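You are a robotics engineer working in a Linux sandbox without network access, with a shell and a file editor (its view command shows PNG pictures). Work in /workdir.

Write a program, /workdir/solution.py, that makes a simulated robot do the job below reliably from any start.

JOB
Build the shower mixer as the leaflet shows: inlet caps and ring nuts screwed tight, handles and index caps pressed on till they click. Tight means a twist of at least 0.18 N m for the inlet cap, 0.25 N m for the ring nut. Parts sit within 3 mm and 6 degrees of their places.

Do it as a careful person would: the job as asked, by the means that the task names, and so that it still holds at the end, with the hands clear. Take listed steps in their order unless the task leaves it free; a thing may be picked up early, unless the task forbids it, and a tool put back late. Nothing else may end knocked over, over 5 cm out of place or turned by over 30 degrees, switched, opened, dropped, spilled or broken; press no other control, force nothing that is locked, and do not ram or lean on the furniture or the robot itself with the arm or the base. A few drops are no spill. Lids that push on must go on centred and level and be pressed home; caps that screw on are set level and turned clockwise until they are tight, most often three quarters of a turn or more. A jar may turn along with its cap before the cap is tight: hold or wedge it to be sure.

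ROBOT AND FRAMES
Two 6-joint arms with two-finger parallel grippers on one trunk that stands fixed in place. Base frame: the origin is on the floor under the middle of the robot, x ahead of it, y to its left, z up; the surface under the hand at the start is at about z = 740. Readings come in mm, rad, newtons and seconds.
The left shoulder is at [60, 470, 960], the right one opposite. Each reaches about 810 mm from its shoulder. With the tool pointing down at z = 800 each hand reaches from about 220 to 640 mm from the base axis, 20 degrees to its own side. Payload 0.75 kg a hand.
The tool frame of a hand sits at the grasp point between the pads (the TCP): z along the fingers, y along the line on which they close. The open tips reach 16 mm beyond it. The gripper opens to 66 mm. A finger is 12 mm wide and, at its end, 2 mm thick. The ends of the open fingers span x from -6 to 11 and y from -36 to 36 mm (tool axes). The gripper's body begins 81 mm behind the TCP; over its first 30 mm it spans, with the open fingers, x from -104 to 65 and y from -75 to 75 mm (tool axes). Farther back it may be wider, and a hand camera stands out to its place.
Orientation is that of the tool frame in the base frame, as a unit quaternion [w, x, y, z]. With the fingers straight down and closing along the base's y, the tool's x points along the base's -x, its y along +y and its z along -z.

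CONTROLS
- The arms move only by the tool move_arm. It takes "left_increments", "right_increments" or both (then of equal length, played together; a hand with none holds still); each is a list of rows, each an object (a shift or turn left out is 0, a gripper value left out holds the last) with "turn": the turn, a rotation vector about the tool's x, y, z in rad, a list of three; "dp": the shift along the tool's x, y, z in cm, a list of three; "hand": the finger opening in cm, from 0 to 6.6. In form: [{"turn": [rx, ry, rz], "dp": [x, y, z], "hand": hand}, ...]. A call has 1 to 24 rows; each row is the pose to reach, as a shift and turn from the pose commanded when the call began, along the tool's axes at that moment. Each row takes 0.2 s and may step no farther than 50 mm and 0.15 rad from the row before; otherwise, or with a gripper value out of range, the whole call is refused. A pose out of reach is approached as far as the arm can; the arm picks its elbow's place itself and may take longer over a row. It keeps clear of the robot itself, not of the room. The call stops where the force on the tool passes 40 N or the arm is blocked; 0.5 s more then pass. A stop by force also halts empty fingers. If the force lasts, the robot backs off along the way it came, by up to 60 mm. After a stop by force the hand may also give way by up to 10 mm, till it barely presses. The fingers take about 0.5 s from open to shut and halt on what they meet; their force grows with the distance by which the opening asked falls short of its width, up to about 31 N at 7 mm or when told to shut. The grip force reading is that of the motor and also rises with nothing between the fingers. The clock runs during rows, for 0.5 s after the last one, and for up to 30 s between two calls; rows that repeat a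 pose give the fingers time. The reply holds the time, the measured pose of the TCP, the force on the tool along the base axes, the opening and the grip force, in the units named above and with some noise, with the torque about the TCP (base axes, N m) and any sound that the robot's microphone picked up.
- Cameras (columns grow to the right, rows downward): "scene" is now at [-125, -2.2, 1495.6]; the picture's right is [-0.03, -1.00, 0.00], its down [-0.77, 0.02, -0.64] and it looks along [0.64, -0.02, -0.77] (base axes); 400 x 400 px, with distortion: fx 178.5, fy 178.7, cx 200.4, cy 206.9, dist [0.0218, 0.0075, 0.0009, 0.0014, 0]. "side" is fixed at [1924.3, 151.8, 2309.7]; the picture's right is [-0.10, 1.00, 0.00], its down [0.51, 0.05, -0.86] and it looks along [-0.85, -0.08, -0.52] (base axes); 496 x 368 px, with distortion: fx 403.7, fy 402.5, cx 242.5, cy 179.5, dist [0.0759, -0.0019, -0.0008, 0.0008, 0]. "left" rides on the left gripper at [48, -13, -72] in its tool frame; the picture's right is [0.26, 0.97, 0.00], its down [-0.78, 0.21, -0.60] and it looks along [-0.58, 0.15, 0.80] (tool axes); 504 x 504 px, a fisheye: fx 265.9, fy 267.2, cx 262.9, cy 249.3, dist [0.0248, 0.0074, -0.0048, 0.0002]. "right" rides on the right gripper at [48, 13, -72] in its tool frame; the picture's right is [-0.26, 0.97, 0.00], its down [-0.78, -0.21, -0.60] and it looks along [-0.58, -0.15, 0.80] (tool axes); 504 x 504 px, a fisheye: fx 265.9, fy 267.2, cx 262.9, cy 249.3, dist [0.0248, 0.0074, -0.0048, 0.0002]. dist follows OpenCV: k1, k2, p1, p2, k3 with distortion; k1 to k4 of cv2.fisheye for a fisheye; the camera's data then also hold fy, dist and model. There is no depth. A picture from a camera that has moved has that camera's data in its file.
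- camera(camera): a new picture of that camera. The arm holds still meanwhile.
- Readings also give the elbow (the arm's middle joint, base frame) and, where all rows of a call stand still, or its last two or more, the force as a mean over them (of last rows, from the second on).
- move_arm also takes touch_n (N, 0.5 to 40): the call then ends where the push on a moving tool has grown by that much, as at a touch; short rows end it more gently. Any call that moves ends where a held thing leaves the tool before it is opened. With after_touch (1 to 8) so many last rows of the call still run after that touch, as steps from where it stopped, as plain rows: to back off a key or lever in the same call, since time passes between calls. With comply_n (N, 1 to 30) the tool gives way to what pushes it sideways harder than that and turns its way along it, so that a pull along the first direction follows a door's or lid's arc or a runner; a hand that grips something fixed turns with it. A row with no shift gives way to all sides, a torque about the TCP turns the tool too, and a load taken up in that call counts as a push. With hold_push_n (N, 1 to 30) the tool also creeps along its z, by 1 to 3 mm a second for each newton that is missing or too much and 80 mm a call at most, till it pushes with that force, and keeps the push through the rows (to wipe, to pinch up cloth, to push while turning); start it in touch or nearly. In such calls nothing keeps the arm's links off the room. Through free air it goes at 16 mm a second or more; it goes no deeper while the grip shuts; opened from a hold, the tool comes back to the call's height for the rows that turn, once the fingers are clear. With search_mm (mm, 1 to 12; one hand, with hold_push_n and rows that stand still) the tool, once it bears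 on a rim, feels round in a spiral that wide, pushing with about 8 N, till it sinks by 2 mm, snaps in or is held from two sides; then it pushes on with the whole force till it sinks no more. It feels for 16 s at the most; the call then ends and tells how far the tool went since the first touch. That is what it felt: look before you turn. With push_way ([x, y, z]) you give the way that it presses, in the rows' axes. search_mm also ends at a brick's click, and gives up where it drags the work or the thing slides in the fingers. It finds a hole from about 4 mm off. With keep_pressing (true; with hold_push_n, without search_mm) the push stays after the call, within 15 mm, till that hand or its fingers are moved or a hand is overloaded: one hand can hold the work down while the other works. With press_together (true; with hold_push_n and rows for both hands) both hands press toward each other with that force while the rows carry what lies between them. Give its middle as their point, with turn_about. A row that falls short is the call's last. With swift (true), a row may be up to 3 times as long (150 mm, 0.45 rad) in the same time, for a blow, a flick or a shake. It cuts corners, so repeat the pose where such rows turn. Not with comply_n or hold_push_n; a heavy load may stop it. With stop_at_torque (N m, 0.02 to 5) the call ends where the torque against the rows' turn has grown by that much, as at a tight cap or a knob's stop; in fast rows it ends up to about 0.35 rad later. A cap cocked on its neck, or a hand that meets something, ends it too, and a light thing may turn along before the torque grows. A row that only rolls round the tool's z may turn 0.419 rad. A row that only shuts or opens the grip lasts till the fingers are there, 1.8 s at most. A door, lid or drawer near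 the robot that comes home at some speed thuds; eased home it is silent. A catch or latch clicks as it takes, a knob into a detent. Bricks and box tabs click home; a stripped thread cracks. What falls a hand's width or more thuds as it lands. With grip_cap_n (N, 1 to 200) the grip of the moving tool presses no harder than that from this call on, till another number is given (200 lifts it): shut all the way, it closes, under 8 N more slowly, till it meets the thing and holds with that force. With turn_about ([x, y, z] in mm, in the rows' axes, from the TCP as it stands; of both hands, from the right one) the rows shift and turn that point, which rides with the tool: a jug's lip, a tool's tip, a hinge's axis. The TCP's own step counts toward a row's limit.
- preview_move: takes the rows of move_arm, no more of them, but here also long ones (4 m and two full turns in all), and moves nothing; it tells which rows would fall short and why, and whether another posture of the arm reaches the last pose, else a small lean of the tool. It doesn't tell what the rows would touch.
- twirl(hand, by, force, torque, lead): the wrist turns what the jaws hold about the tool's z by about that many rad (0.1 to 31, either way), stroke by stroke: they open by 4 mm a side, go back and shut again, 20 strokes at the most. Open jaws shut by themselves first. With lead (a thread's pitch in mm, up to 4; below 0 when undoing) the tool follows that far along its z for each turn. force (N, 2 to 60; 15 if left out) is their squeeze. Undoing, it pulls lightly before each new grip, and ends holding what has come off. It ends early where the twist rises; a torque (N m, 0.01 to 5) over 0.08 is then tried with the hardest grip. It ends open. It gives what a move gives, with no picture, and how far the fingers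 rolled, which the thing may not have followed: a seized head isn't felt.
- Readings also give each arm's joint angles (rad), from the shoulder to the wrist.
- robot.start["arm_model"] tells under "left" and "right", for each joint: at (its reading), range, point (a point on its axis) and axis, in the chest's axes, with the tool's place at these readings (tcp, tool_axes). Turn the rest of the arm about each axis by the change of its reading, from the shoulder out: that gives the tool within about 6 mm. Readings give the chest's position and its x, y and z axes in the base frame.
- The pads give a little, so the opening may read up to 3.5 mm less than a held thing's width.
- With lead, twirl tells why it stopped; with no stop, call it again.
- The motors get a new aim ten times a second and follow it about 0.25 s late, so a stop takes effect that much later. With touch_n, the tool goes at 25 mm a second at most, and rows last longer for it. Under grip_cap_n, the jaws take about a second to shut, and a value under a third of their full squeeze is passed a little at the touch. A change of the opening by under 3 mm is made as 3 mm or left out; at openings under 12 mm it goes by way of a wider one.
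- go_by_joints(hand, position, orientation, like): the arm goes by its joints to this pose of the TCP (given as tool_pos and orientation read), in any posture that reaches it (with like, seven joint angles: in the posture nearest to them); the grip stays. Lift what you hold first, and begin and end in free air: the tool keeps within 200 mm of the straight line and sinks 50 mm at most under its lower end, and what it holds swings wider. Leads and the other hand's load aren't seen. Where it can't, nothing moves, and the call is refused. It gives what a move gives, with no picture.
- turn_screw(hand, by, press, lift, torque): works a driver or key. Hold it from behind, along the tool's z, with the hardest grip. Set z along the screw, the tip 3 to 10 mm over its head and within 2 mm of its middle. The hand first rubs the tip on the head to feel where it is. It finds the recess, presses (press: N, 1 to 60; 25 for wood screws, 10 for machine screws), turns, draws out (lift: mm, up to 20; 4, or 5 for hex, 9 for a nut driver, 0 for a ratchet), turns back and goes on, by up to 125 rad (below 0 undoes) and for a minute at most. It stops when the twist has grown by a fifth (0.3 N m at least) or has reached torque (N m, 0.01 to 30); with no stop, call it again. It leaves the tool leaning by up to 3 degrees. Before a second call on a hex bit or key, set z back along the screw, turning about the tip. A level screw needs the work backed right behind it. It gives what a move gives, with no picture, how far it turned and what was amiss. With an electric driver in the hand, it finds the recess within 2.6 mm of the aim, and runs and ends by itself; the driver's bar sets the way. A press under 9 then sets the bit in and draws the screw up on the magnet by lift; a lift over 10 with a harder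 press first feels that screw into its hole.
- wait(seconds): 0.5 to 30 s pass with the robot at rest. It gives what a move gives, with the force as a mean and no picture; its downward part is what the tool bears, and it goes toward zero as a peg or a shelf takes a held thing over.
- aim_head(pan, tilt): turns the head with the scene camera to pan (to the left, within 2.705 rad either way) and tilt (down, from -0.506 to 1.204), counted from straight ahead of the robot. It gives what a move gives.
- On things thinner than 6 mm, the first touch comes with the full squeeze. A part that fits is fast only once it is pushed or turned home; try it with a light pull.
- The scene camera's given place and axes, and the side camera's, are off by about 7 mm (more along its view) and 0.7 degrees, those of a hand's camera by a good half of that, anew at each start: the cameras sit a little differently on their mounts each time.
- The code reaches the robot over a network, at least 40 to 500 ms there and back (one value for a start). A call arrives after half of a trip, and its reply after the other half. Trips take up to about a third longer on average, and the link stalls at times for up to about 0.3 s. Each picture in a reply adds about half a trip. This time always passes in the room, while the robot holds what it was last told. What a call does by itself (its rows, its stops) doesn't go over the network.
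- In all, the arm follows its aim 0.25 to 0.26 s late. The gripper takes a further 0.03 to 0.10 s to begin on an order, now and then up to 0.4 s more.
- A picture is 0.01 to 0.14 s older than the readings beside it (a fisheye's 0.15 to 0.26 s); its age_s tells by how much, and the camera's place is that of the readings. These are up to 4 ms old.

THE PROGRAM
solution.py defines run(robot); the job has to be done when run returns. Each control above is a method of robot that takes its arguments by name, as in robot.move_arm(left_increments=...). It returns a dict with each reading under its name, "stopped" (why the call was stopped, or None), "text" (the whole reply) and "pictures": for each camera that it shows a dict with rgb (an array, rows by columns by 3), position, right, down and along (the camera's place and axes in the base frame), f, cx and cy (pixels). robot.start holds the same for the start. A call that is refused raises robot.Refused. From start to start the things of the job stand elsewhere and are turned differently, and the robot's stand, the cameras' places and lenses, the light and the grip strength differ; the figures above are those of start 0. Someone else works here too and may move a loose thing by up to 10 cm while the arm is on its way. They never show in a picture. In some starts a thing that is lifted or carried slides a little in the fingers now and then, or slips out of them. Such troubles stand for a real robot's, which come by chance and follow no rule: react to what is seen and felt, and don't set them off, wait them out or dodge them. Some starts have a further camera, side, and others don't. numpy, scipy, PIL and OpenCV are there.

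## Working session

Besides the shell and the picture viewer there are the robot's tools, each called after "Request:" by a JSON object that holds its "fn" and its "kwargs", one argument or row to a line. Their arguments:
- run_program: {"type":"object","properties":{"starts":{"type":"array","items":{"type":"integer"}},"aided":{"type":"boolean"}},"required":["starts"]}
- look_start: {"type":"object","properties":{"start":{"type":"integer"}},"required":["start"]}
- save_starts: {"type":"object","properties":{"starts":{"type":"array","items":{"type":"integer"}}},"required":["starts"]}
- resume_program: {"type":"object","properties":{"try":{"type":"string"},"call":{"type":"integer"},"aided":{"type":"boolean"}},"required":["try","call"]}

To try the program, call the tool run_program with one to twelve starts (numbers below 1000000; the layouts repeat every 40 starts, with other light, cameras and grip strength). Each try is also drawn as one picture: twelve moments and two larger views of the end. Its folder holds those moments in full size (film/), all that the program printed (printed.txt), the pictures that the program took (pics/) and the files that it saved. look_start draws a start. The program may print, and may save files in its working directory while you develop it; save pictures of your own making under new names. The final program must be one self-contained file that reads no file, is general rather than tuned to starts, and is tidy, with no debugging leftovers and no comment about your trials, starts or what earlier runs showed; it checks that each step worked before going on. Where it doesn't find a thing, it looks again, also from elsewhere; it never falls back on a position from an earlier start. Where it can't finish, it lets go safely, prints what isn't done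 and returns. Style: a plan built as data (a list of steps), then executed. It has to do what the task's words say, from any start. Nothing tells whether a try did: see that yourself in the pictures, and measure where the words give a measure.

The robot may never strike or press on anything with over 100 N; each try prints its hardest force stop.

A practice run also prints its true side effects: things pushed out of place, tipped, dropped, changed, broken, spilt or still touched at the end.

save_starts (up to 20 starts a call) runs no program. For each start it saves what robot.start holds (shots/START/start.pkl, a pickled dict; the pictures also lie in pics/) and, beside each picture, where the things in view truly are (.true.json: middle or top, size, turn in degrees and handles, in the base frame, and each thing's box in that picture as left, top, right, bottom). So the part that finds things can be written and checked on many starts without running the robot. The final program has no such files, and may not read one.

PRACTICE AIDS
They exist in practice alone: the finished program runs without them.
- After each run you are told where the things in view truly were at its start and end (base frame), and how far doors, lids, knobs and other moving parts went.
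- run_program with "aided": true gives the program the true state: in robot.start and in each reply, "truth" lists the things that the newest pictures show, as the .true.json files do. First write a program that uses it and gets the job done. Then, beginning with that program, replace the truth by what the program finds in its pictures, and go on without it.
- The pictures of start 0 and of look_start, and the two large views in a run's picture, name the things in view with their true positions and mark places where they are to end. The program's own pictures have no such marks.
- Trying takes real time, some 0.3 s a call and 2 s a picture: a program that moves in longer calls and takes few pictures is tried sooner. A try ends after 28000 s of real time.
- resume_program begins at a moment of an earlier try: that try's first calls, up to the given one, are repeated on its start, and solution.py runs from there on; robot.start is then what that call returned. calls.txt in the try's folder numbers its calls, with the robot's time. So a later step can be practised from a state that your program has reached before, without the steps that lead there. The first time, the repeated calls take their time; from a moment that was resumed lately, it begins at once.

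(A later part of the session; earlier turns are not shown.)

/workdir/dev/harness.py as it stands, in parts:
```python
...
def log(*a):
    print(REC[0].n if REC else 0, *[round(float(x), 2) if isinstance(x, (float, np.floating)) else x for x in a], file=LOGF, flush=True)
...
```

View /workdir/runs/026_start58/film.png

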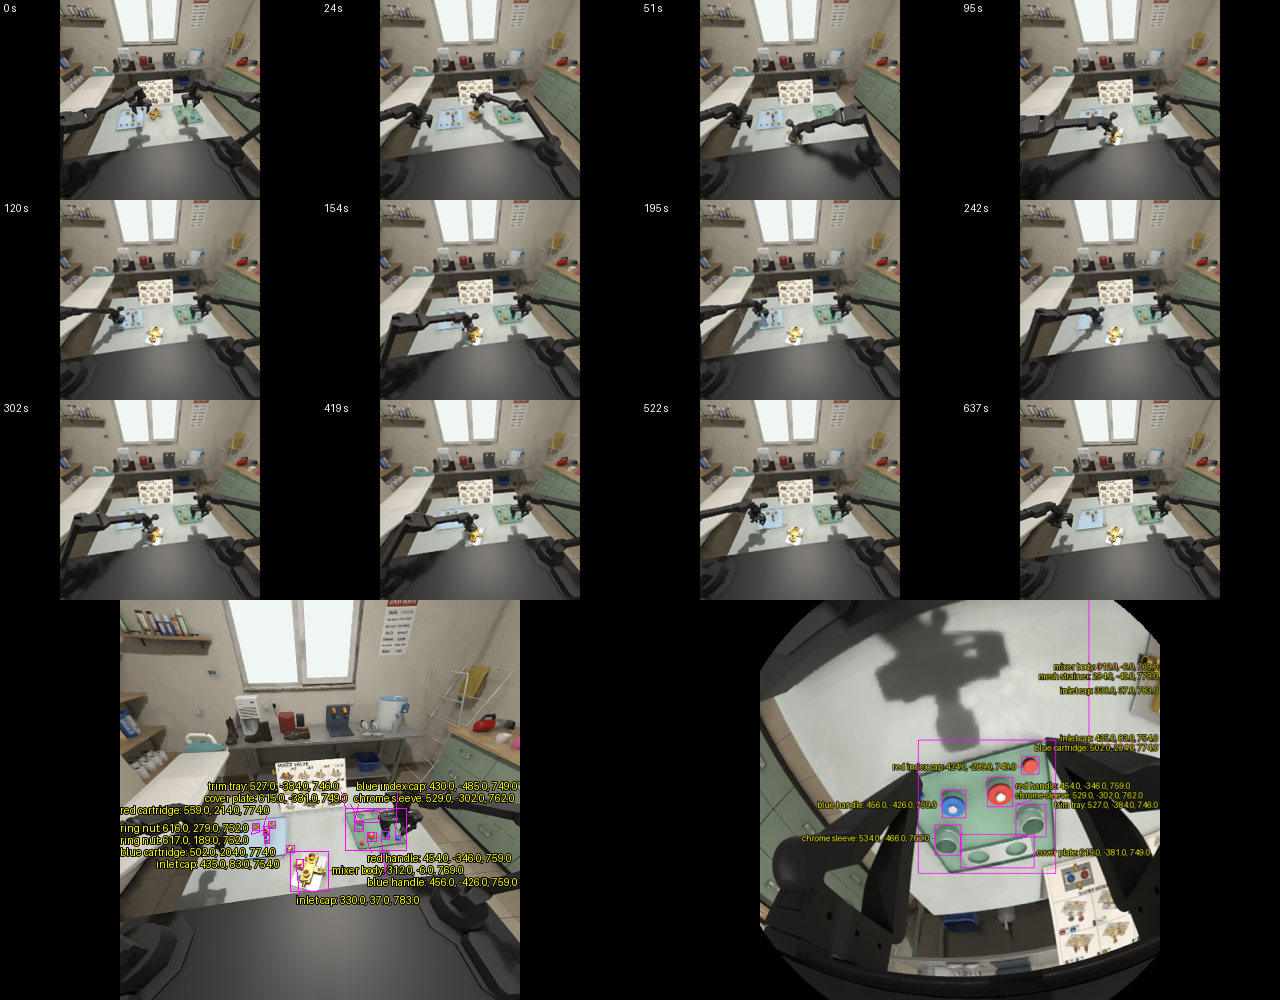

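```bash
cd /workdir && for s in 58 57 50; do echo == $s; n=$(grep -n 'TROUBLE the inlet cap sits too high' runs/026_start$s/log.txt | head -1 | cut -d: -f1); sed -n "1,$((n+26))p" runs/026_start$s/log.txt | grep -v -E 'drift|sees|regrip' | tail -48 | cut -c1-200 | head -42; done
```

```text
== 58
134    height 28.16 0.93 36 [0.7, 0.69, 0.41, 0.39, 0.36, 0.28] TRUE off [ 1.5 -0. ] z [28. 50.] tilt 0 yaw -126.0 body [312.  -6.] 158
135 DONE 3 mesh strainer t=233 TRUE off [ 1.5 -0. ] z [28. 50.] tilt 0 yaw -126.0 body [312.  -6.] 158
137    part fit 0.75 [456.4 151.  743.6]
139    part fit 0.72 [-0.1  0.3  0.9] lean 0.12 swing 0.0
139       settle 0 [ 1.7 -1.   1.3] [-6.3 -3.1  0.7]
141       settle 1 [ 0.4 -0.8  0.9] [-3.   2.6 -3.8]
142    gap 26.8
144       held fit 0.73 0.67 [-0.1  0.4  0.5 -0.8  0.4  0. ] 26.8
146       held fit 0.66 0.66 [-0.1  0.  -0.  -0.4  0.3 -0. ] 26.8
148       held fit 0.46 0.41 [ 0.1 -0.  -0.  -0.9  0.1 -0. ] 26.8
148       body fit 0.62 517 [ 0.1  0.1 -0.2 -0.3]
150       held fit 0.34 0.27 [ 0.5 -0.  -0.3 -0.5  0.1  0. ] 26.8
150       body fit 0.64 466 [ 0.4 -0.4 -0.2 -0. ]
154       settle 2 [ 0.3 -0.3  0.5] [-6.5 -0.9 -8.4]
155    mate [ 0.4 -0.4 -2.3] [-11.7  18.3  10.3] q34 [-0.9 68.6] swing 0.0
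156    mate [ 1.2 -2.3 -2.5] [-8.1 13.5  8.4]
161       body fit 0.62 611 [-0.2  0.4  0.2  0.2]
161    height 43.17 0.38 93 [0.07, 0.08, 0.16, 0.18] TRUE off [-3.9  3.3] z [34. 62.] tilt 11 yaw -115.0 body [311.  -6.] 158
163       body fit 0.55 554 [-0.2  0.1 -0.1  0.2]
163    height 38.42 0.3 92 [0.08, 0.09, 0.09, 0.07] TRUE off [-3.9  3.3] z [34. 62.] tilt 11 yaw -115.0 body [311.  -6.] 158
165       body fit 0.69 627 [-0.2  0.4  0.4 -0.2]
165    height 43.33 0.5 93 [0.19, 0.2, 0.23, 0.23] TRUE off [-3.9  3.3] z [34. 62.] tilt 11 yaw -115.0 body [311.  -6.] 158
165 TROUBLE the inlet cap sits too high TRUE off [-3.9  3.3] z [34. 62.] tilt 11 yaw -115.0 body [311.  -6.] 158
170       body fit 0.62 603 [-0.1 -0.4 -0.7 -0.1]
170    height 42.3 0.33 93 [0.1, 0.1, 0.12, 0.12] TRUE off [-3.9  3.3] z [34. 62.] tilt 11 yaw -115.0 body [311.  -6.] 158
172       body fit 0.53 560 [ 0.4 -0.3  0.3  0.2]
172    height 31.42 0.34 93 [0.08, 0.07, 0.08, 0.06] TRUE off [-3.9  3.3] z [34. 62.] tilt 11 yaw -115.0 body [311.  -6.] 158
174       body fit 0.67 613 [-0.3  0.3  0.3 -0.1]
174    height 42.66 0.48 93 [0.17, 0.19, 0.21, 0.2] TRUE off [-3.9  3.3] z [34. 62.] tilt 11 yaw -115.0 body [311.  -6.] 158
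175       settle 0 [-0.7  0.4 -1.2] [ 2.9 -1.  -2. ]
178       settle 2 [ 0.3 -0.7  0.4] [-4.9 -0.6  2.7]
179    gap 26.8
180    CALL move_arm {} | stopped in row 6 (left hand): the held thing left the tool; the commanded pose is now the measured one
180 TROUBLE the left arm was stopped: stopped in row 6 (left hand): the held thing left the tool; the commanded pose is now the measured one TRUE off [-0.6  0.4] z [37. 58.] tilt 0 yaw -116.0 body [31
183    part fit 0.75 [456.  213.  743.5]
185    part fit 0.7 [-1.5 -0.2  0.9] lean 0.12 swing -0.8
186       settle 1 [-0.7 -0.7  2.4] [0.5 1.  0.6]
189       settle 2 [ 0.3 -0.4  0. ] [-6.6 -0.7 -3.1]
190    gap 26.6
192       held fit 0.73 0.37 [ 0.4 -0.4  0.5 -0.5  0.5 -0. ] 26.6
194       held fit 0.65 0.62 [-0.1 -0.  -0.  -0.4  0.1 -0. ] 26.6
196       held fit 0.35 0.33 [ 0.2 -0.  -0.1 -0.4  0.8  0. ] 26.6
== 57
234    twists 0.26 0.38
238       body fit 0.64 605 [ 0.3  0.2 -0.2 -0.3]
238    height 33.91 0.73 93 [0.45, 0.45, 0.29, 0.25] TRUE off [ 0.6 -0. ] z [33. 54.] tilt 0 yaw -175.0 body [303.  23.] 150
239 DONE 4 inlet cap t=446 TRUE off [ 0.6 -0. ] z [33. 54.] tilt 0 yaw -175.0 body [303.  23.] 150
241    part fit 0.83 [444.6 245.4 742.2]
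243    part fit 0.73 [-0.4  0.1  1.3] lean 0.12 swing 0.0
243       settle 0 [ 1.4 -1.9  3.8] [-6.  -7.2 -0.5]
245       settle 1 [-0.   1.   0.3] [ 0.3  0.9 -3.6]
246    gap 26.9
248       held fit 0.78 0.48 [ 0.4 -0.1  0.5 -1.2  0.1 -0. ] 26.9
250       held fit 0.73 0.69 [ 0.1 -0.2 -0.2 -0.9  0.2 -0. ] 26.9
252       held fit 0.7 0.66 [-0.3  0.2  0.3 -0.1  0.   0. ] 26.9
252       body fit 0.59 680 [0.1 0.1 1.  0.1]
254       held fit 0.6 0.57 [-0.1  0.2  0.2  0.1  0.   0. ] 26.9
254       body fit 0.61 551 [-0.5 -0.2  0.4 -0.1]
258       settle 2 [-0.  -0.6  1.2] [ 1.6 -0.2  4. ]
259    mate [ 0.1  0.1 -2.7] [-8.3 22.8 10.6] q34 [-12.   77.8] swing 0.0
260    mate [ 0.7 -2.1 -2.9] [-6.4 13.9  6.2]
265       body fit 0.59 587 [-0.1  0.2 -0.4  0.1]
265    height 42.7 0.61 93 [0.12, 0.11, 0.36, 0.35] TRUE off [-3.4  3. ] z [34. 63.] tilt 12 yaw -122.0 body [302.  23.] 150
267       body fit 0.61 613 [-0.3 -0.  -0.   0.1]
267    height 42.63 0.36 93 [0.07, 0.03, 0.07, 0.08] TRUE off [-3.4  3. ] z [34. 63.] tilt 12 yaw -122.0 body [302.  23.] 150
269       body fit 0.55 600 [ 0.4  0.  -0.2 -0.1]
269    height 42.67 0.64 93 [0.3, 0.27, 0.38, 0.38] TRUE off [-3.4  3. ] z [34. 63.] tilt 12 yaw -122.0 body [302.  23.] 150
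269 TROUBLE the inlet cap sits too high TRUE off [-3.4  3. ] z [34. 63.] tilt 12 yaw -122.0 body [302.  23.] 150
274       body fit 0.59 581 [-0.3  0.1  0.3 -0.1]
274    height 42.73 0.59 93 [0.12, 0.12, 0.34, 0.33] TRUE off [-3.4  3. ] z [34. 63.] tilt 12 yaw -122.0 body [302.  23.] 150
276       body fit 0.61 611 [ 0.1 -0.1 -0.   0.1]
276    height 41.92 0.37 93 [0.06, 0.04, 0.08, 0.08] TRUE off [-3.4  3. ] z [34. 63.] tilt 12 yaw -122.0 body [302.  23.] 150
278       body fit 0.56 602 [ 0.   0.4 -0.3  0. ]
278    height 42.79 0.62 93 [0.28, 0.27, 0.37, 0.36] TRUE off [-3.4  3. ] z [34. 63.] tilt 12 yaw -122.0 body [302.  23.] 150
280       settle 1 [-0.5  1.7 -1.4] [ 8.8 -0.3  0. ]
282       settle 1 [ 0.6 -0.1 -1. ] [6.1 2.5 0.9]
283    gap 26.9
285       held fit 0.77 0.28 [-3.2  1.6 -3.9 -6.2 -8.1 -0. ] 26.9
287       held fit 0.76 0.77 [-0.   0.  -0.1  0.  -0.1  0. ] 26.9
289       held fit 0.78 0.79 [ 0.1 -0.1 -0.   0.1  0.1  0. ] 26.9
289       body fit 0.58 752 [ 0.1 -0.   0.4 -0. ]
291       held fit 0.61 0.61 [-0.1 -0.2 -0.1 -0.1 -0.  -0. ] 26.9
291       body fit 0.57 574 [-0.3 -0.2 -0.  -0.1]
297       settle 4 [ 0.7 -0.4  1.2] [1.9 1.  6. ]
298    mate [ 1.1 -1.2 -1.4] [-8.5 19.4 11.6] q34 [-6.1 44.8] swing 0.0
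== 50
105       lower -14 [  1.1  -1.4 -12.2] [-8.2 11.7  5.6]
110       body fit 0.58 628 [-0.3 -0.1 -0.  -0.1]
110    height 29.11 0.94 38 [0.66, 0.65, 0.64, 0.34, 0.34, 0.32] TRUE off [-0.5  0.5] z [28. 50.] tilt 0 yaw -140.0 body [304.  13.] 14
111 DONE 3 mesh strainer t=206 TRUE off [-0.5  0.5] z [28. 50.] tilt 0 yaw -140.0 body [304.  13.] 14
113    part fit 0.82 [457.6 250.3 742.8]
115    part fit 0.75 [-0.7  0.3  1.5] lean 0.12 swing 0.0
115       settle 0 [ 0.1 -0.2  2.3] [-1.9  1.9  1.6]
117       settle 1 [-0.1  0.1  0.6] [2.  5.2 0.2]
118    gap 27.0
120       held fit 0.77 0.47 [ 0.3 -0.   0.7 -0.6 -0.4  0. ] 27.0
122       held fit 0.75 0.72 [ 0.1 -0.1 -0.2 -0.4 -0.4  0. ] 27.0
124       held fit 0.71 0.69 [-0.2  0.   0.2 -0.3 -0.1 -0. ] 27.0
124       body fit 0.5 695 [-0.4 -0.3 -0.6  0.3]
126       held fit 0.59 0.59 [-0.2 -0.   0.2 -0.3 -0.2  0. ] 27.0
126       body fit 0.51 605 [ 0.1  0.   0.1 -0. ]
128       settle 0 [ 0.1 -0.   0.9] [ 2.8 -2.3 -0.4]
129    mate [ 0.2 -0.  -2.7] [-11.9  23.1   9.4] q34 [-0.5 88.5] swing 0.0
130    mate [ 1.1 -1.8 -2.8] [-8.1 16.1  6.2]
135       body fit 0.51 636 [-0.2 -0.2 -0.3 -0. ]
135    height 42.65 0.62 93 [0.15, 0.22, 0.38, 0.37] TRUE off [ 0.5 -4.7] z [34. 63.] tilt 12 yaw -119.0 body [304.  14.] 14
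137       body fit 0.5 636 [ 0.3  0.7  0.3 -0.2]
137    height 39.14 0.34 93 [0.09, 0.15, 0.15, 0.15] TRUE off [ 0.5 -4.7] z [34. 63.] tilt 12 yaw -119.0 body [304.  14.] 14
139       body fit 0.5 587 [-0.4 -0.4 -0.2  0.1]
139    height 42.41 0.55 93 [0.16, 0.07, 0.32, 0.32] TRUE off [ 0.5 -4.7] z [34. 63.] tilt 12 yaw -119.0 body [304.  14.] 14
139 TROUBLE the inlet cap sits too high TRUE off [ 0.5 -4.7] z [34. 63.] tilt 12 yaw -119.0 body [304.  14.] 14
144       body fit 0.51 647 [ 0.2  0.2 -0.2  0. ]
144    height 42.64 0.62 93 [0.16, 0.22, 0.38, 0.38] TRUE off [ 0.5 -4.7] z [34. 63.] tilt 12 yaw -119.0 body [304.  14.] 14
146       body fit 0.49 643 [ 0.1  0.1  0.3 -0.1]
146    height 38.96 0.3 93 [0.09, 0.1, 0.1, 0.09] TRUE off [ 0.5 -4.7] z [34. 63.] tilt 12 yaw -119.0 body [304.  14.] 14
148       body fit 0.5 604 [-0.6 -0.3 -0.1  0.1]
148    height 42.39 0.52 93 [0.12, 0.09, 0.28, 0.29] TRUE off [ 0.5 -4.7] z [34. 63.] tilt 12 yaw -119.0 body [304.  14.] 14
149       settle 0 [-1.8  1.5 -3.9] [11.2  4.5  3.3]
154       settle 4 [-0.7  0.6 -0.7] [ 2.1  2.3 -1.4]
155    gap 26.7
157       held fit 0.72 0.33 [ 1.1 -2.8 -3.8 12.7  3.1  0. ] 26.7
159       held fit 0.73 0.71 [ 0.  -0.1 -0.3 -0.4  0.2  0. ] 26.7
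161       held fit 0.72 0.13 [-0.4  0.8 -2.8 -0.2  0.1  0. ] 26.7
161       body fit 0.47 638 [ 0.   0.4  0.1 -0. ]
163       held fit 0.68 0.66 [ 0.1 -0.2 -0.4  0.1  0.2  0. ] 26.7
163       body fit 0.53 550 [ 0.2 -0.3  0.2 -0.1]
165       settle 0 [-0.7  0.3 -0.9] [-0.3  1.3 -3. ]
166    mate [ 0.7 -1.8 -1.2] [-11.2  22.4  12.5] q34 [-2.4 47.5] swing 0.0
```

```bash
cd /workdir/dev && cat st.py | head -40; python3 st.py 026 | cut -c1-250; grep -c astray ../runs/026_start*/log.txt
```

```text
import sys,re,glob,collections,numpy as np
np.set_printoptions(suppress=True,linewidth=200,precision=2)
D=collections.defaultdict(lambda:collections.defaultdict(list))
def vec(s):return np.array(s.split(),float)
for f in sorted(sum((glob.glob(f'/workdir/runs/{a}*/log.txt') for a in sys.argv[1:]),[])):
    cur=collections.defaultdict(list);t0=0
    for l in open(f):
        w=l.split()
        if len(w)<3:continue
        if w[1]=='DONE':
            name=re.search(r'DONE \d+ (.*?) t=(\d+)',l);n=name.group(1).replace('red ','').replace('blue ','');cur['t']=[int(name.group(2))-t0];t0=int(name.group(2))
            cur['mates']=[len(cur['mate'])//2]
            for k,v in cur.items():D[n][k]+=v
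            cur=collections.defaultdict(list)
        elif w[2]=='fit':cur[w[1]].append(float(w[3]))
        elif w[1]=='mate':cur['mate'].append(0)
        elif w[1]=='settle':cur['settle'].append(int(w[2]))
        elif w[1]=='height':
            m=re.search(r'z \[(.*?)\]',l)
            if m:
                z=vec(m.group(1))[0]
                if z>20:cur['hz'].append(float(w[2])-z);cur['hs'].append(float(w[3]))
for n,d in D.items():
    if 'mixer' in n:print(n,np.mean(d['t']));continue
    q=lambda k:np.percentile(d[k],[0,10,50]) if d[k] else ''
    print(n[:12],'t',round(np.mean(d['t'])),'mates',np.bincount(d['mates'])[1:],'part',q('part'),'held',q('held'),'body',q('body'),'settle %.1f'%np.mean(d['settle']),'hz',np.percentile(d['hz'],[0,50,100]) if d['hz'] else '','hs',q('hs'))
mixer body 107.75
mesh straine t 55 mates [24] part [0.05 0.66 0.74] held [0.59 0.69 0.88] body [0.48 0.54 0.59] settle 1.2 hz [0.16 1.71 2.96] hs [0.83 0.91 0.97]
inlet cap t 224 mates [21  2] part [0.57 0.63 0.72] held [0.11 0.29 0.68] body [0.47 0.51 0.6 ] settle 2.0 hz [-3.    0.79  9.33] hs [0.25 0.37 0.64]
cartridge t 56 mates [22] part [0.56 0.62 0.68] held [0.37 0.44 0.61] body [0.48 0.52 0.6 ] settle 1.4 hz [0.12 0.7  9.83] hs [0.28 0.54 0.76]
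ring nut t 216 mates [22] part [0.02 0.66 0.71] held [0.32 0.47 0.66] body [0.51 0.53 0.59] settle 2.1 hz [-0.29  1.03  7.23] hs [0.29 0.51 0.66]
chrome sleev t 61 mates [22] part [0.57 0.64 0.68] held [0.48 0.53 0.57] body [0.5  0.54 0.59] settle 1.3 hz [-0.78  0.1   0.81] hs [0.54 0.6  0.65]
cover plate t 89 mates [11] part [0.62 0.7  0.83] held [0.59 0.62 0.67] body [0.45 0.48 0.54] settle 1.7 hz [-0.16  0.28  1.02] hs [0.79 0.81 0.85]
handle t 62 mates [22] part [0.75 0.78 0.81] held [0.72 0.74 0.81] body [0.48 0.5  0.55] settle 1.0 hz [0.   0.9  2.88] hs [0.86 0.9  0.99]
index cap t 56 mates [22] part [0.68 0.71 0.8 ] held [0.47 0.55 0.69] body [0.43 0.47 0.52] settle 0.8 hz [-1.41 -0.08  1.54] hs [0.54 0.6  0.7 ]
../runs/026_start50/log.txt:2
../runs/026_start53/log.txt:1
../runs/026_start54/log.txt:1
../runs/026_start55/log.txt:1
../runs/026_start56/log.txt:3
../runs/026_start57/log.txt:3
../runs/026_start58/log.txt:1
../runs/026_start59/log.txt:1
../runs/026_start60/log.txt:1
../runs/026_start61/log.txt:1
../runs/026_start62/log.txt:1
../runs/026_start63/log.txt:0
```

```bash
cd /workdir/dev && cat > t_mate.py <<'E'
import sys,re,glob,numpy as np
np.set_printoptions(suppress=True,linewidth=200,precision=1)
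part=sys.argv[1]
def vec(s):return np.array(s.split(),float)
for f in sorted(sum((glob.glob(f'/workdir/runs/{a}*/log.txt') for a in sys.argv[2:]),[])):
    L=open(f).read().split('\n');cur=[];settle=None
    for i,l in enumerate(L):
        w=l.split()
        if len(w)<3: continue
        if w[1]=='mate' and 'q34' in l:
            a=re.findall(r'\[(.*?)\]',l);b=re.findall(r'\[(.*?)\]',L[i+1]) if 'mate' in L[i+1] else ['0 0 0','0 0 0']
            s=re.findall(r'\[(.*?)\]',L[i-1])
            after=next((x for x in L[i+1:i+12] if ' height ' in x),'')
            m=re.search(r'TRUE off (\[.*?\]) z (\[.*?\]) tilt (\d+)',after)
            cur.append((w[0],vec(s[0]),vec(a[0]),vec(a[1]),vec(b[0]),vec(b[1]),m.groups() if m else None))
        if w[1] in('DONE',) or 'Not done' in l or i==len(L)-2:
            if part in l or (i==len(L)-2):
                side=-1 if part in('sleeve','plate','handle','index') else 1
                d=np.array([240,-460*side]);d=d/np.hypot(*d);n=np.array([-d[1],d[0]])
                pr=lambda v:np.array([v[:2]@d,v[:2]@n,v[2]])
                for c in cur: print(f.split('/')[3][:3],f.split('/')[3][9:],c[0],'miss',pr(c[1]),'s1',pr(c[2]),'F',pr(c[3]).round(),'s2',pr(c[4]),'F',pr(c[5]).round(),c[6])
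            cur=[]
E
python3 t_mate.py 'inlet cap' 024 026
```

```text
024 41 158 miss [ 0.2 -0.2  1. ] s1 [-0.2  0.2 -2.7] F [-25.  -3.  11.] s2 [-0.9  0.4 -3.3] F [-25.  -3.  12.] ('[ 0.5 -0.1]', '[37. 58.]', '0')
024 41 286 miss [-0.4 -0.6 -0.8] s1 [-1.2  0.2 -3. ] F [-20.   2.  10.] s2 [-2.   0.3 -3.2] F [-23.   2.  12.] ('[0.5 0. ]', '[37. 58.]', '0')
024 41 1015 miss [-0.2  0.9 -1.3] s1 [-0.7  1.6 -3.4] F [  8. -11.   1.] s2 [-0.2  1.7 -4.4] F [ 10. -14.   2.] ('[0.  0.3]', '[101. 112.]', '0')
024 42 136 miss [ 0.8 -0.1  0.5] s1 [-0.9  0.4 -2.2] F [-20.   2.  13.] s2 [-1.5  0.4 -2.4] F [-27.   2.  13.] ('[ 0.3 -1.1]', '[37. 58.]', '0')
024 42 254 miss [0.6 0.1 0.1] s1 [-0.1  0.2 -3.3] F [-26.  -2.   9.] s2 [-1.   0.4 -3.8] F [-21.  -1.  11.] ('[0.1 0.2]', '[37. 58.]', '0')
024 42 919 miss [-0.4  0.7  0.1] s1 [-1.1  1.5 -4.5] F [  8. -12.   5.] s2 [-1.1  1.  -4.9] F [  6. -11.   5.] ('[ 0.7 -0.4]', '[101. 112.]', '0')
024 43 135 miss [ 0.3 -0.5  0.6] s1 [-1.3  0.2 -2.6] F [-26.  -3.  13.] s2 [-2.2  0.3 -3. ] F [-25.  -2.  14.] ('[-0.5 -0.5]', '[37. 58.]', '0')
024 43 259 miss [-0.2 -0.1 -1. ] s1 [ 1.2  0.2 -3. ] F [-20.   1.   8.] s2 [ 1.   0.2 -3.8] F [-21.   2.   8.] ('[-0.2 -0.7]', '[37. 58.]', '0')
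024 43 949 miss [-0.3 -0.5 -1.4] s1 [-1.4  2.3 -4.2] F [ 10. -13.   3.] s2 [-1.   1.9 -4.6] F [ 10. -11.   4.] ('[0.2 0.2]', '[101. 112.]', '0')
024 44 147 miss [-0.6 -0.8 -0.2] s1 [-0.5  0.1 -3.6] F [-23.   1.   9.] s2 [-1.2  0.3 -3.8] F [-22.   1.   8.] ('[ 0.6 -0. ]', '[37. 58.]', '0')
024 44 274 miss [ 0.3 -0.1 -1.2] s1 [-0.3  0.1 -3.1] F [-21.  -1.   8.] s2 [-1.2 -0.3 -3.3] F [-22.  -0.  11.] ('[0.2 0. ]', '[37. 58.]', '0')
024 44 932 miss [ 0.3  0.4 -1.5] s1 [-0.7  1.7 -4.1] F [  8. -11.   3.] s2 [-0.8  1.8 -5.5] F [ 10. -14.   3.] ('[-0.   0.7]', '[101. 112.]', '0')
024 45 140 miss [ 0.2 -0.  -0.6] s1 [ 2.4  0.  -2.2] F [-15.   1.   9.] s2 [ 2.1  0.4 -3.3] F [-15.   0.  10.] ('[0.1 0.1]', '[37. 58.]', '0')
024 45 256 miss [ 0.2 -0.5  0.5] s1 [-0.3 -0.2 -3.4] F [-25.  -3.  12.] s2 [-1.  -0.  -3.8] F [-26.  -2.  12.] ('[0.1 0.9]', '[37. 58.]', '0')
024 45 940 miss [-0.2 -0.7 -1.7] s1 [-1.1  2.3 -3.8] F [ 10. -15.   5.] s2 [-0.8  1.9 -4. ] F [  9. -13.   4.] ('[ 0.8 -0.2]', '[101. 112.]', '0')
024 46 144 miss [-0.7  0.2 -1.2] s1 [-1.   0.1 -3.1] F [-28.   1.  13.] s2 [-1.7  0.1 -3.2] F [-25.   2.  11.] ('[0.2 0.1]', '[37. 58.]', '0')
024 46 264 miss [ 0.2  0.6 -1. ] s1 [-0.4  0.1 -2.5] F [-23.  -3.  12.] s2 [-1.2 -0.1 -3.2] F [-25.  -4.  13.] ('[ 0.4 -0.2]', '[37. 58.]', '0')
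024 46 945 miss [ 0.2 -0.9 -0.7] s1 [-0.9  2.3 -4.5] F [  8. -14.   3.] s2 [-0.4  1.6 -5.2] F [  8. -14.   3.] ('[ 0.4 -0.8]', '[101. 112.]', '0')
024 47 153 miss [-0.3 -0.3 -0.7] s1 [ 0.9 -0.4 -2.4] F [-19.   0.   7.] s2 [ 0.7  0.1 -3.4] F [-19.   1.   8.] ('[-0.3 -0.5]', '[37. 58.]', '0')
024 47 277 miss [0.8 0.4 1.1] s1 [ 0.9  0.1 -3.9] F [-19.  -0.   9.] s2 [-0.5 -0.1 -4.1] F [-18.  -0.  10.] ('[0.3 0.5]', '[37. 58.]', '0')
024 47 906 miss [ 0.   0.  -0.8] s1 [-0.9  2.2 -3.6] F [  7. -12.   2.] s2 [-0.8  2.  -4.6] F [  8. -13.   3.] ('[-0.5  0.3]', '[101. 112.]', '0')
024 48 151 miss [ 0.1 -0.6  0.1] s1 [-1.4  0.2 -2.3] F [-25.  -2.  12.] s2 [-2.1 -0.1 -2.7] F [-24.  -1.  12.] ('[-0.1 -0. ]', '[37. 58.]', '0')
024 48 273 miss [0.3 0.1 0.5] s1 [-0.7  0.1 -3.1] F [-19.   3.   8.] s2 [-1.7 -0.  -3.3] F [-26.   2.  10.] ('[0.1 0. ]', '[37. 58.]', '0')
024 48 930 miss [-0.  -0.4 -0.1] s1 [-1.6  2.  -4. ] F [  9. -12.   3.] s2 [-1.1  1.5 -5.1] F [ 8. -9.  4.] ('[-0.1 -0.1]', '[101. 112.]', '0')
024 49 139 miss [-0.5 -0.5 -0.8] s1 [-0.2  0.3 -2.1] F [-25.   2.   9.] s2 [-1.3  0.3 -2.3] F [-25.   3.  11.] ('[-0.3 -0.1]', '[37. 58.]', '0')
024 49 271 miss [ 0.7 -0.   0.1] s1 [ 0.   0.2 -3.5] F [-27.  -1.  10.] s2 [-0.8  0.1 -3.8] F [-28.  -2.  10.] ('[0.3 0.1]', '[37. 58.]', '0')
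024 49 1041 miss [-0.9  0.2  0.2] s1 [-1.   1.9 -3.5] F [  8. -12.   4.] s2 [-0.4  1.6 -3.9] F [  8. -12.   5.] ('[0.1 0.8]', '[101. 112.]', '0')
024 50 150 miss [-0.3  0.3  0.4] s1 [ 0.7 -0.6 -2. ] F [-22.  -1.   9.] s2 [-0.3 -0.2 -3.2] F [-24.   0.  10.] ('[ 0.8 -4. ]', '[34. 62.]', '11')
024 50 190 miss [-0.6  0.5 -0.4] s1 [-1.3 -0.  -2.8] F [-30.   1.  10.] s2 [-2.6 -0.1 -3. ] F [-29.   2.   8.] ('[-0.3 -0.5]', '[37. 58.]', '0')
024 50 345 miss [-0.7  0.2 -0.2] s1 [ 0.   0.  -3.6] F [-23.  -1.  11.] s2 [-0.8  0.1 -4.1] F [-21.  -1.  11.] ('[0.3 0.5]', '[37. 58.]', '0')
024 51 147 miss [ 0.3 -0.8  0.6] s1 [-3.3  1.5 -2.8] F [-30.  -1.  10.] s2 [-4.2  1.6 -3.4] F [-31.   0.  10.] ('[-0.8 -0.6]', '[37. 58.]', '0')
024 51 282 miss [ 0.   0.1 -1. ] s1 [ 0.4  0.5 -3.8] F [-18.  -1.  10.] s2 [-0.4  0.5 -4. ] F [-18.   1.  11.] ('[ 0.2 -0.1]', '[37. 58.]', '0')
024 51 991 miss [ 0.3 -0.1 -0.8] s1 [-1.1  2.6 -4.1] F [ 7. -9.  3.] s2 [-1.2  2.1 -5.6] F [  8. -12.   3.] ('[0.6 0.2]', '[101. 112.]', '0')
024 52 136 miss [ 0.7 -0.6  1.4] s1 [-1.2  0.2 -2.1] F [-26.  -2.  13.] s2 [-1.9  0.1 -2.1] F [-27.  -3.  14.] ('[ 0.1 -0.4]', '[37. 58.]', '0')
024 52 269 miss [-0.2  0.1  1. ] s1 [-0.2  0.3 -3.1] F [-23.   2.   9.] s2 [-1.1  0.6 -3.2] F [-26.   3.  12.] ('[-0.1  0.4]', '[37. 58.]', '0')
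024 52 922 miss [-0.6 -1.1  1. ] s1 [-1.2  1.8 -3.7] F [ 10. -12.   2.] s2 [-0.8  1.9 -5. ] F [ 10. -12.   2.] ('[ 0.4 -0.7]', '[101. 112.]', '0')
026 50 129 miss [0.  0.1 0.9] s1 [ 0.1  0.2 -2.7] F [-26.   0.   9.] s2 [ 2.1  0.1 -2.8] F [-18.   0.   6.] ('[ 0.5 -4.7]', '[34. 63.]', '12')
026 50 166 miss [-0.6 -0.5 -0.9] s1 [ 1.9 -0.2 -1.2] F [-25.   0.  12.] s2 [ 0.4 -0.  -1.9] F [-25.   1.  12.] ('[ 0.5 -0.5]', '[37. 58.]', '0')
026 50 289 miss [0.1 0.3 0.1] s1 [ 0.2 -0.2 -3.6] F [-21.   0.  11.] s2 [-0.9 -0.2 -4.9] F [-21.  -0.  13.] ('[-0.5  0.5]', '[37. 58.]', '0')
026 50 968 miss [0.1 0.5 1. ] s1 [-0.6  2.5 -3.1] F [ 7. -9.  2.] s2 [-0.9  2.3 -4.3] F [  8. -11.   2.] ('[-0.   0.3]', '[101. 112.]', '0')
026 53 147 miss [0.  0.4 0.7] s1 [-0.8  0.6 -2.9] F [-23.  -3.  11.] s2 [-2.   0.3 -2.9] F [-24.  -4.  12.] ('[-0.1  0.8]', '[37. 58.]', '0')
026 53 263 miss [ 0.5 -0.1  0.6] s1 [-0.6  0.2 -2.7] F [-22.   0.  10.] s2 [-1.3 -0.1 -3.2] F [-24.   1.  11.] ('[-0.7 -0.8]', '[37. 58.]', '0')
026 53 941 miss [ 0.2 -0.1 -0.6] s1 [-1.7  2.7 -3.9] F [ 10. -12.   3.] s2 [-1.3  2.1 -4.8] F [  9. -11.   4.] ('[0.  0.2]', '[101. 112.]', '0')
026 54 144 miss [-0.2  0.1  0.5] s1 [-0.8  0.1 -2.4] F [-25.  -1.  12.] s2 [-0.8 -0.  -3.6] F [-23.  -2.  11.] ('[-0.2 -0.1]', '[37. 58.]', '0')
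026 54 252 miss [ 0.8 -0.3  0.2] s1 [ 1.2  0.2 -2.3] F [-20.   2.   5.] s2 [ 1.1  0.1 -3.3] F [-21.   2.   6.] ('[0.2 0.1]', '[37. 58.]', '0')
026 54 893 miss [-0.6  0.6  1.2] s1 [-1.7  2.9 -4.1] F [ 10. -12.   4.] s2 [-1.2  2.  -5. ] F [ 8. -9.  2.] ('[0.7 0.5]', '[101. 112.]', '0')
026 55 142 miss [-0.3  0.4 -0.2] s1 [ 0.1 -0.  -2.1] F [-22.   1.  11.] s2 [-0.5 -0.2 -2.5] F [-21.  -0.  11.] ('[0.8 0.4]', '[37. 58.]', '0')
026 55 258 miss [ 0.4 -0.7  0.5] s1 [-1.2 -0.3 -2.8] F [-25.   1.   7.] s2 [-1.7 -0.2 -3.1] F [-24.   1.   9.] ('[0.5 0.3]', '[37. 58.]', '0')
026 55 955 miss [-0.3 -0.2 -0.6] s1 [-1.7  3.6 -3.1] F [ 11. -12.   4.] s2 [-1.6  3.  -3.9] F [  9. -11.   4.] ('[ 0.2 -0.2]', '[101. 112.]', '0')
026 56 154 miss [ 0.5  0.2 -0.4] s1 [-0.   0.4 -1.9] F [-17.   1.   9.] s2 [-0.9  0.2 -2.2] F [-30.   2.  10.] ('[ 0.2 -0.1]', '[37. 58.]', '0')
026 56 295 miss [-0.  -0.2 -0.5] s1 [-0.1  0.3 -3.8] F [-20.  -0.  10.] s2 [-1.2  0.2 -4.1] F [-21.  -0.  10.] ('[-0.1 -0.1]', '[37. 58.]', '0')
026 56 998 miss [ 0.2 -0.8 -1. ] s1 [-0.8  2.3 -3.7] F [  8. -12.   2.] s2 [-0.5  2.1 -5. ] F [  9. -12.   2.] ('[ 0.8 -0.2]', '[101. 112.]', '0')
026 57 144 miss [ 0.2  0.2 -0.1] s1 [-1.   0.2 -3.2] F [-23.  -1.   9.] s2 [-1.9 -0.  -3.2] F [-23.  -0.  12.] ('[-0.3 -0.5]', '[37. 58.]', '0')
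026 57 259 miss [ 0.5 -0.3  1.2] s1 [-0.   0.1 -2.7] F [-24.   3.  11.] s2 [ 2.2 -0.4 -2.9] F [-15.   1.   6.] ('[-3.4  3. ]', '[34. 63.]', '12')
026 57 298 miss [0.7 0.4 1.2] s1 [ 1.6  0.4 -1.4] F [-21.   1.  12.] s2 [ 0.1  0.5 -2.1] F [-24.   2.  12.] ('[-0.1 -0.9]', '[37. 58.]', '0')
026 57 980 miss [ 0.4 -0.2  0.6] s1 [-1.7  2.1 -4.1] F [ 14. -16.   4.] s2 [-1.3  1.2 -4.4] F [ 10. -11.   2.] ('[-0.8  0.7]', '[101. 112.]', '0')
026 58 155 miss [0.4 0.1 0.5] s1 [ 0.5  0.2 -2.3] F [-22.  -2.  10.] s2 [ 2.6  0.  -2.5] F [-16.  -1.   8.] ('[-3.9  3.3]', '[34. 62.]', '11')
026 59 139 miss [0.5 0.4 0.7] s1 [-1.1  0.  -2.9] F [-23.  -0.   8.] s2 [-1.8 -0.1 -3. ] F [-24.   1.   8.] ('[ 0.2 -0. ]', '[37. 58.]', '0')
026 59 276 miss [ 0.4  0.  -0.2] s1 [-0.8 -0.5 -3.6] F [-20.  -3.  11.] s2 [-1.5 -0.3 -4.2] F [-21.  -3.  11.] ('[0.6 0. ]', '[37. 58.]', '0')
026 59 970 miss [ 0.1  0.6 -1.2] s1 [-0.5  1.6 -4.1] F [ 5. -8.  1.] s2 [-0.3  2.1 -5.1] F [  7. -11.   3.] ('[0.  0.3]', '[101. 112.]', '0')
026 60 143 miss [ 0.1 -0.7  0.9] s1 [-1.   0.5 -2.7] F [-25.  -1.  12.] s2 [-2.1  0.3 -3. ] F [-26.  -1.  12.] ('[-0.9 -0.2]', '[37. 58.]', '0')
026 60 258 miss [-0.6  0.2 -0. ] s1 [-0.9 -0.1 -3.4] F [-26.   3.  10.] s2 [-1.8  0.2 -3.8] F [-26.   2.   9.] ('[-0.8 -0.2]', '[37. 58.]', '0')
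026 60 886 miss [ 0.2 -0.1  0.2] s1 [-1.6  2.4 -3.8] F [  9. -10.   4.] s2 [-1.2  2.1 -4.5] F [  9. -11.   3.] ('[-0.4 -0.1]', '[101. 112.]', '0')
026 61 139 miss [0.6 0.3 1.4] s1 [-0.5 -0.4 -3.8] F [-25.   1.   6.] s2 [-1.5 -0.2 -4.1] F [-27.   2.   8.] ('[ 0.4 -0.4]', '[37. 58.]', '0')
026 61 271 miss [-0.   0.4  0.6] s1 [ 0.3 -0.1 -3.7] F [-19.  -1.   9.] s2 [-0.9  0.  -3.8] F [-20.  -0.  11.] ('[ 0.7 -0.2]', '[37. 58.]', '0')
026 61 920 miss [ 0.5 -0.4  0.5] s1 [-1.1  2.6 -2.9] F [  7. -11.   3.] s2 [-0.7  2.3 -4.4] F [  7. -12.   2.] ('[-0.2  0.5]', '[101. 112.]', '0')
026 62 126 miss [ 0.2  0.1 -0.3] s1 [-0.3 -0.1 -2.5] F [-30.   1.  10.] s2 [-0.7 -0.2 -2.9] F [-29.   1.  11.] ('[0.3 0.5]', '[37. 58.]', '0')
026 62 249 miss [ 0.3 -0.8  0.3] s1 [-1.  -0.3 -2.8] F [-25.  -1.  12.] s2 [-1.3 -0.2 -2.8] F [-26.  -2.  12.] ('[0.4 0.5]', '[37. 58.]', '0')
026 62 867 miss [ 0.  -0.1  0.1] s1 [-0.7  2.3 -3.7] F [  9. -13.   2.] s2 [-0.5  2.  -4.9] F [  9. -14.   2.] ('[ 0.6 -0.3]', '[101. 112.]', '0')
026 63 126 miss [ 0.5  0.5 -0.6] s1 [ 1.6  0.3 -2.3] F [-19.  -1.   6.] s2 [ 1.1  0.2 -3.2] F [-22.   0.   6.] ('[-0.  -0.4]', '[37. 58.]', '0')
026 63 244 miss [ 0.4 -0.5  1. ] s1 [-0.3  0.1 -3.4] F [-22.   0.  10.] s2 [-1.3 -0.  -3.8] F [-24.   1.  13.] ('[-1.3 -0.1]', '[37. 58.]', '0')
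026 63 888 miss [-0.4  0.5 -0.4] s1 [-0.9  2.6 -3.9] F [  7. -11.   2.] s2 [-1.   2.  -5.1] F [  9. -12.   2.] ('[0.  0.3]', '[101. 112.]', '0')
```

```bash
cd /workdir/dev && cat > t_mate2.py <<'E'
import sys,re,glob,numpy as np,collections
np.set_printoptions(suppress=True,linewidth=200,precision=1)
def vec(s):return np.array(s.split(),float)
D=collections.defaultdict(list)
for f in sorted(sum((glob.glob(f'/workdir/runs/{a}*/log.txt') for a in sys.argv[1:]),[])):
    L=open(f).read().split('\n');cur=[]
    for i,l in enumerate(L):
        w=l.split()
        if len(w)<3: continue
        if w[1]=='mate' and 'q34' in l and 'mate' in L[i+1]:
            a=re.findall(r'\[(.*?)\]',l);b=re.findall(r'\[(.*?)\]',L[i+1]); sw=float(w[-1])
            cur.append((vec(a[0]),vec(a[1]),vec(b[0]),vec(b[1]),sw))
        if w[1]=='DONE':
            name=re.search(r'DONE \d+ (.*?) t=',l).group(1).replace('red ','').replace('blue ','')
            side=-1 if name in('chrome sleeve','cover plate','handle','index cap') else 1
            for c in cur:
                h=np.arctan2(-460*side,240)+c[4]
                d=np.array([np.cos(h),np.sin(h)])
                if name in('mesh strainer','cartridge'): d=-d
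                if name=='cover plate':
                    d=np.array([-d[1],d[0]]); d*=np.sign(d@[240,460])
                D[name].append([c[0][:2]@d,c[2][:2]@d-c[0][:2]@d,c[0][2],c[2][2],c[1][2],c[3][2]])
            cur=[]
for n,v in D.items():
    v=np.array(v);print(n,len(v))
    for k,t in enumerate(('s1','s2-s1','z1','z2','Fz1','Fz2')): print('   ',t,np.percentile(v[:,k],[0,5,25,50,75,95,100]))
E
python3 t_mate2.py 023 024 026
```

```text
mesh strainer 60
    s1 [-2.2 -1.5 -1.1 -0.9 -0.5  0.7  1.2]
    s2-s1 [-0.7 -0.5  0.2  0.4  0.5  0.9  1.4]
    z1 [-6.4 -5.3 -4.  -3.4 -2.4 -1.2 -0.8]
    z2 [-10.1  -9.   -7.9  -7.2  -6.4  -4.6  -1.5]
    Fz1 [-5.4 -5.1 -4.3 -3.5 -3.  -2.  -0.7]
    Fz2 [0.4 0.7 1.4 1.9 2.4 3.2 8.9]
inlet cap 62
    s1 [-3.3 -1.3 -0.8 -0.2  0.2  1.6  2.4]
    s2-s1 [-1.5 -1.4 -0.9 -0.8 -0.6 -0.1  2.2]
    z1 [-3.9 -3.8 -3.4 -2.8 -2.4 -2.  -1.2]
    z2 [-4.9 -4.1 -3.8 -3.3 -2.9 -2.2 -1.9]
    Fz1 [ 5.1  6.2  8.8  9.9 11.  12.8 13.2]
    Fz2 [ 5.5  6.3  9.4 10.9 11.9 12.9 13.8]
cartridge 64
    s1 [-2.1 -1.5 -0.5 -0.1  0.5  1.3  1.9]
    s2-s1 [-3.1 -1.5  0.2  0.4  0.7  1.2  1.5]
    z1 [-5.8 -5.3 -4.2 -3.2 -1.7  1.9  2.8]
    z2 [-10.2  -9.4  -8.6  -7.7  -6.7  -1.2  -0.6]
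    Fz1 [-5.6 -4.6 -3.7 -2.8 -2.3 -0.9  2.3]
    Fz2 [-1.1 -0.8 -0.4  0.1  0.8  5.6  7.1]
ring nut 58
    s1 [-0.1  0.3  0.8  1.1  1.4  2.   2.6]
    s2-s1 [-1.5 -0.9 -0.8 -0.6 -0.4 -0.3 -0. ]
    z1 [-7.  -6.8 -6.5 -6.1 -5.6 -5.2 -2. ]
    z2 [-7.9 -7.4 -6.9 -6.7 -6.4 -6.1 -4.5]
    Fz1 [0.5 1.2 2.1 3.  3.6 5.5 8.9]
    Fz2 [-0.3  1.   2.7  3.7  4.7  6.6  8.7]
chrome sleeve 58
    s1 [0.2 0.5 1.2 1.6 1.9 2.5 4.6]
    s2-s1 [-1.8 -1.3 -0.8 -0.5 -0.3  0.1  0.6]
    z1 [-8.8 -8.6 -7.  -6.1 -5.1 -3.6 -1.1]
    z2 [-11.2 -10.3  -8.8  -7.5  -6.7  -5.4  -2.7]
    Fz1 [0.1 0.3 1.  1.6 1.9 3.4 4.5]
    Fz2 [-0.7 -0.1  0.2  0.7  1.1  1.7  2.4]
cover plate 35
    s1 [-1.2 -0.2  1.1  1.4  1.7  2.   2.2]
    s2-s1 [-2.  -1.4 -0.7 -0.2  0.2  1.   1.1]
    z1 [-10.4 -10.   -7.4  -6.5  -5.    1.2   1.4]
    z2 [-13.3 -12.2  -9.2  -8.4  -7.2   0.2   0.3]
    Fz1 [-1.  -0.2  0.2  0.6  1.7  9.7 10.6]
    Fz2 [-0.7 -0.5 -0.2  0.   0.9  7.7 10.9]
handle 57
    s1 [-0.   0.8  1.3  1.7  2.   2.4  6.2]
    s2-s1 [-1.5 -1.3 -1.1 -0.9 -0.7 -0.4 -0.1]
    z1 [-6.3 -6.  -5.6 -5.3 -4.9 -4.   1.4]
    z2 [-10.4  -9.9  -8.9  -8.4  -7.9  -6.8  -0.1]
    Fz1 [0.6 1.2 2.  2.9 3.7 5.6 6. ]
    Fz2 [-1.  -0.7 -0.2  0.1  0.5  1.4  5.1]
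index cap 56
    s1 [1.6 1.7 2.1 2.4 2.7 3.5 4.2]
    s2-s1 [-1.2 -1.  -0.7 -0.5 -0.4  0.1  0.2]
    z1 [-4.7 -4.4 -4.1 -3.8 -3.3 -2.9 -2.8]
    z2 [-5.6 -5.3 -5.  -4.6 -4.2 -3.9 -3.7]
    Fz1 [0.9 1.3 2.1 3.2 3.8 4.9 5.9]
    Fz2 [0.5 1.2 2.2 2.8 3.6 4.2 5.2]
```

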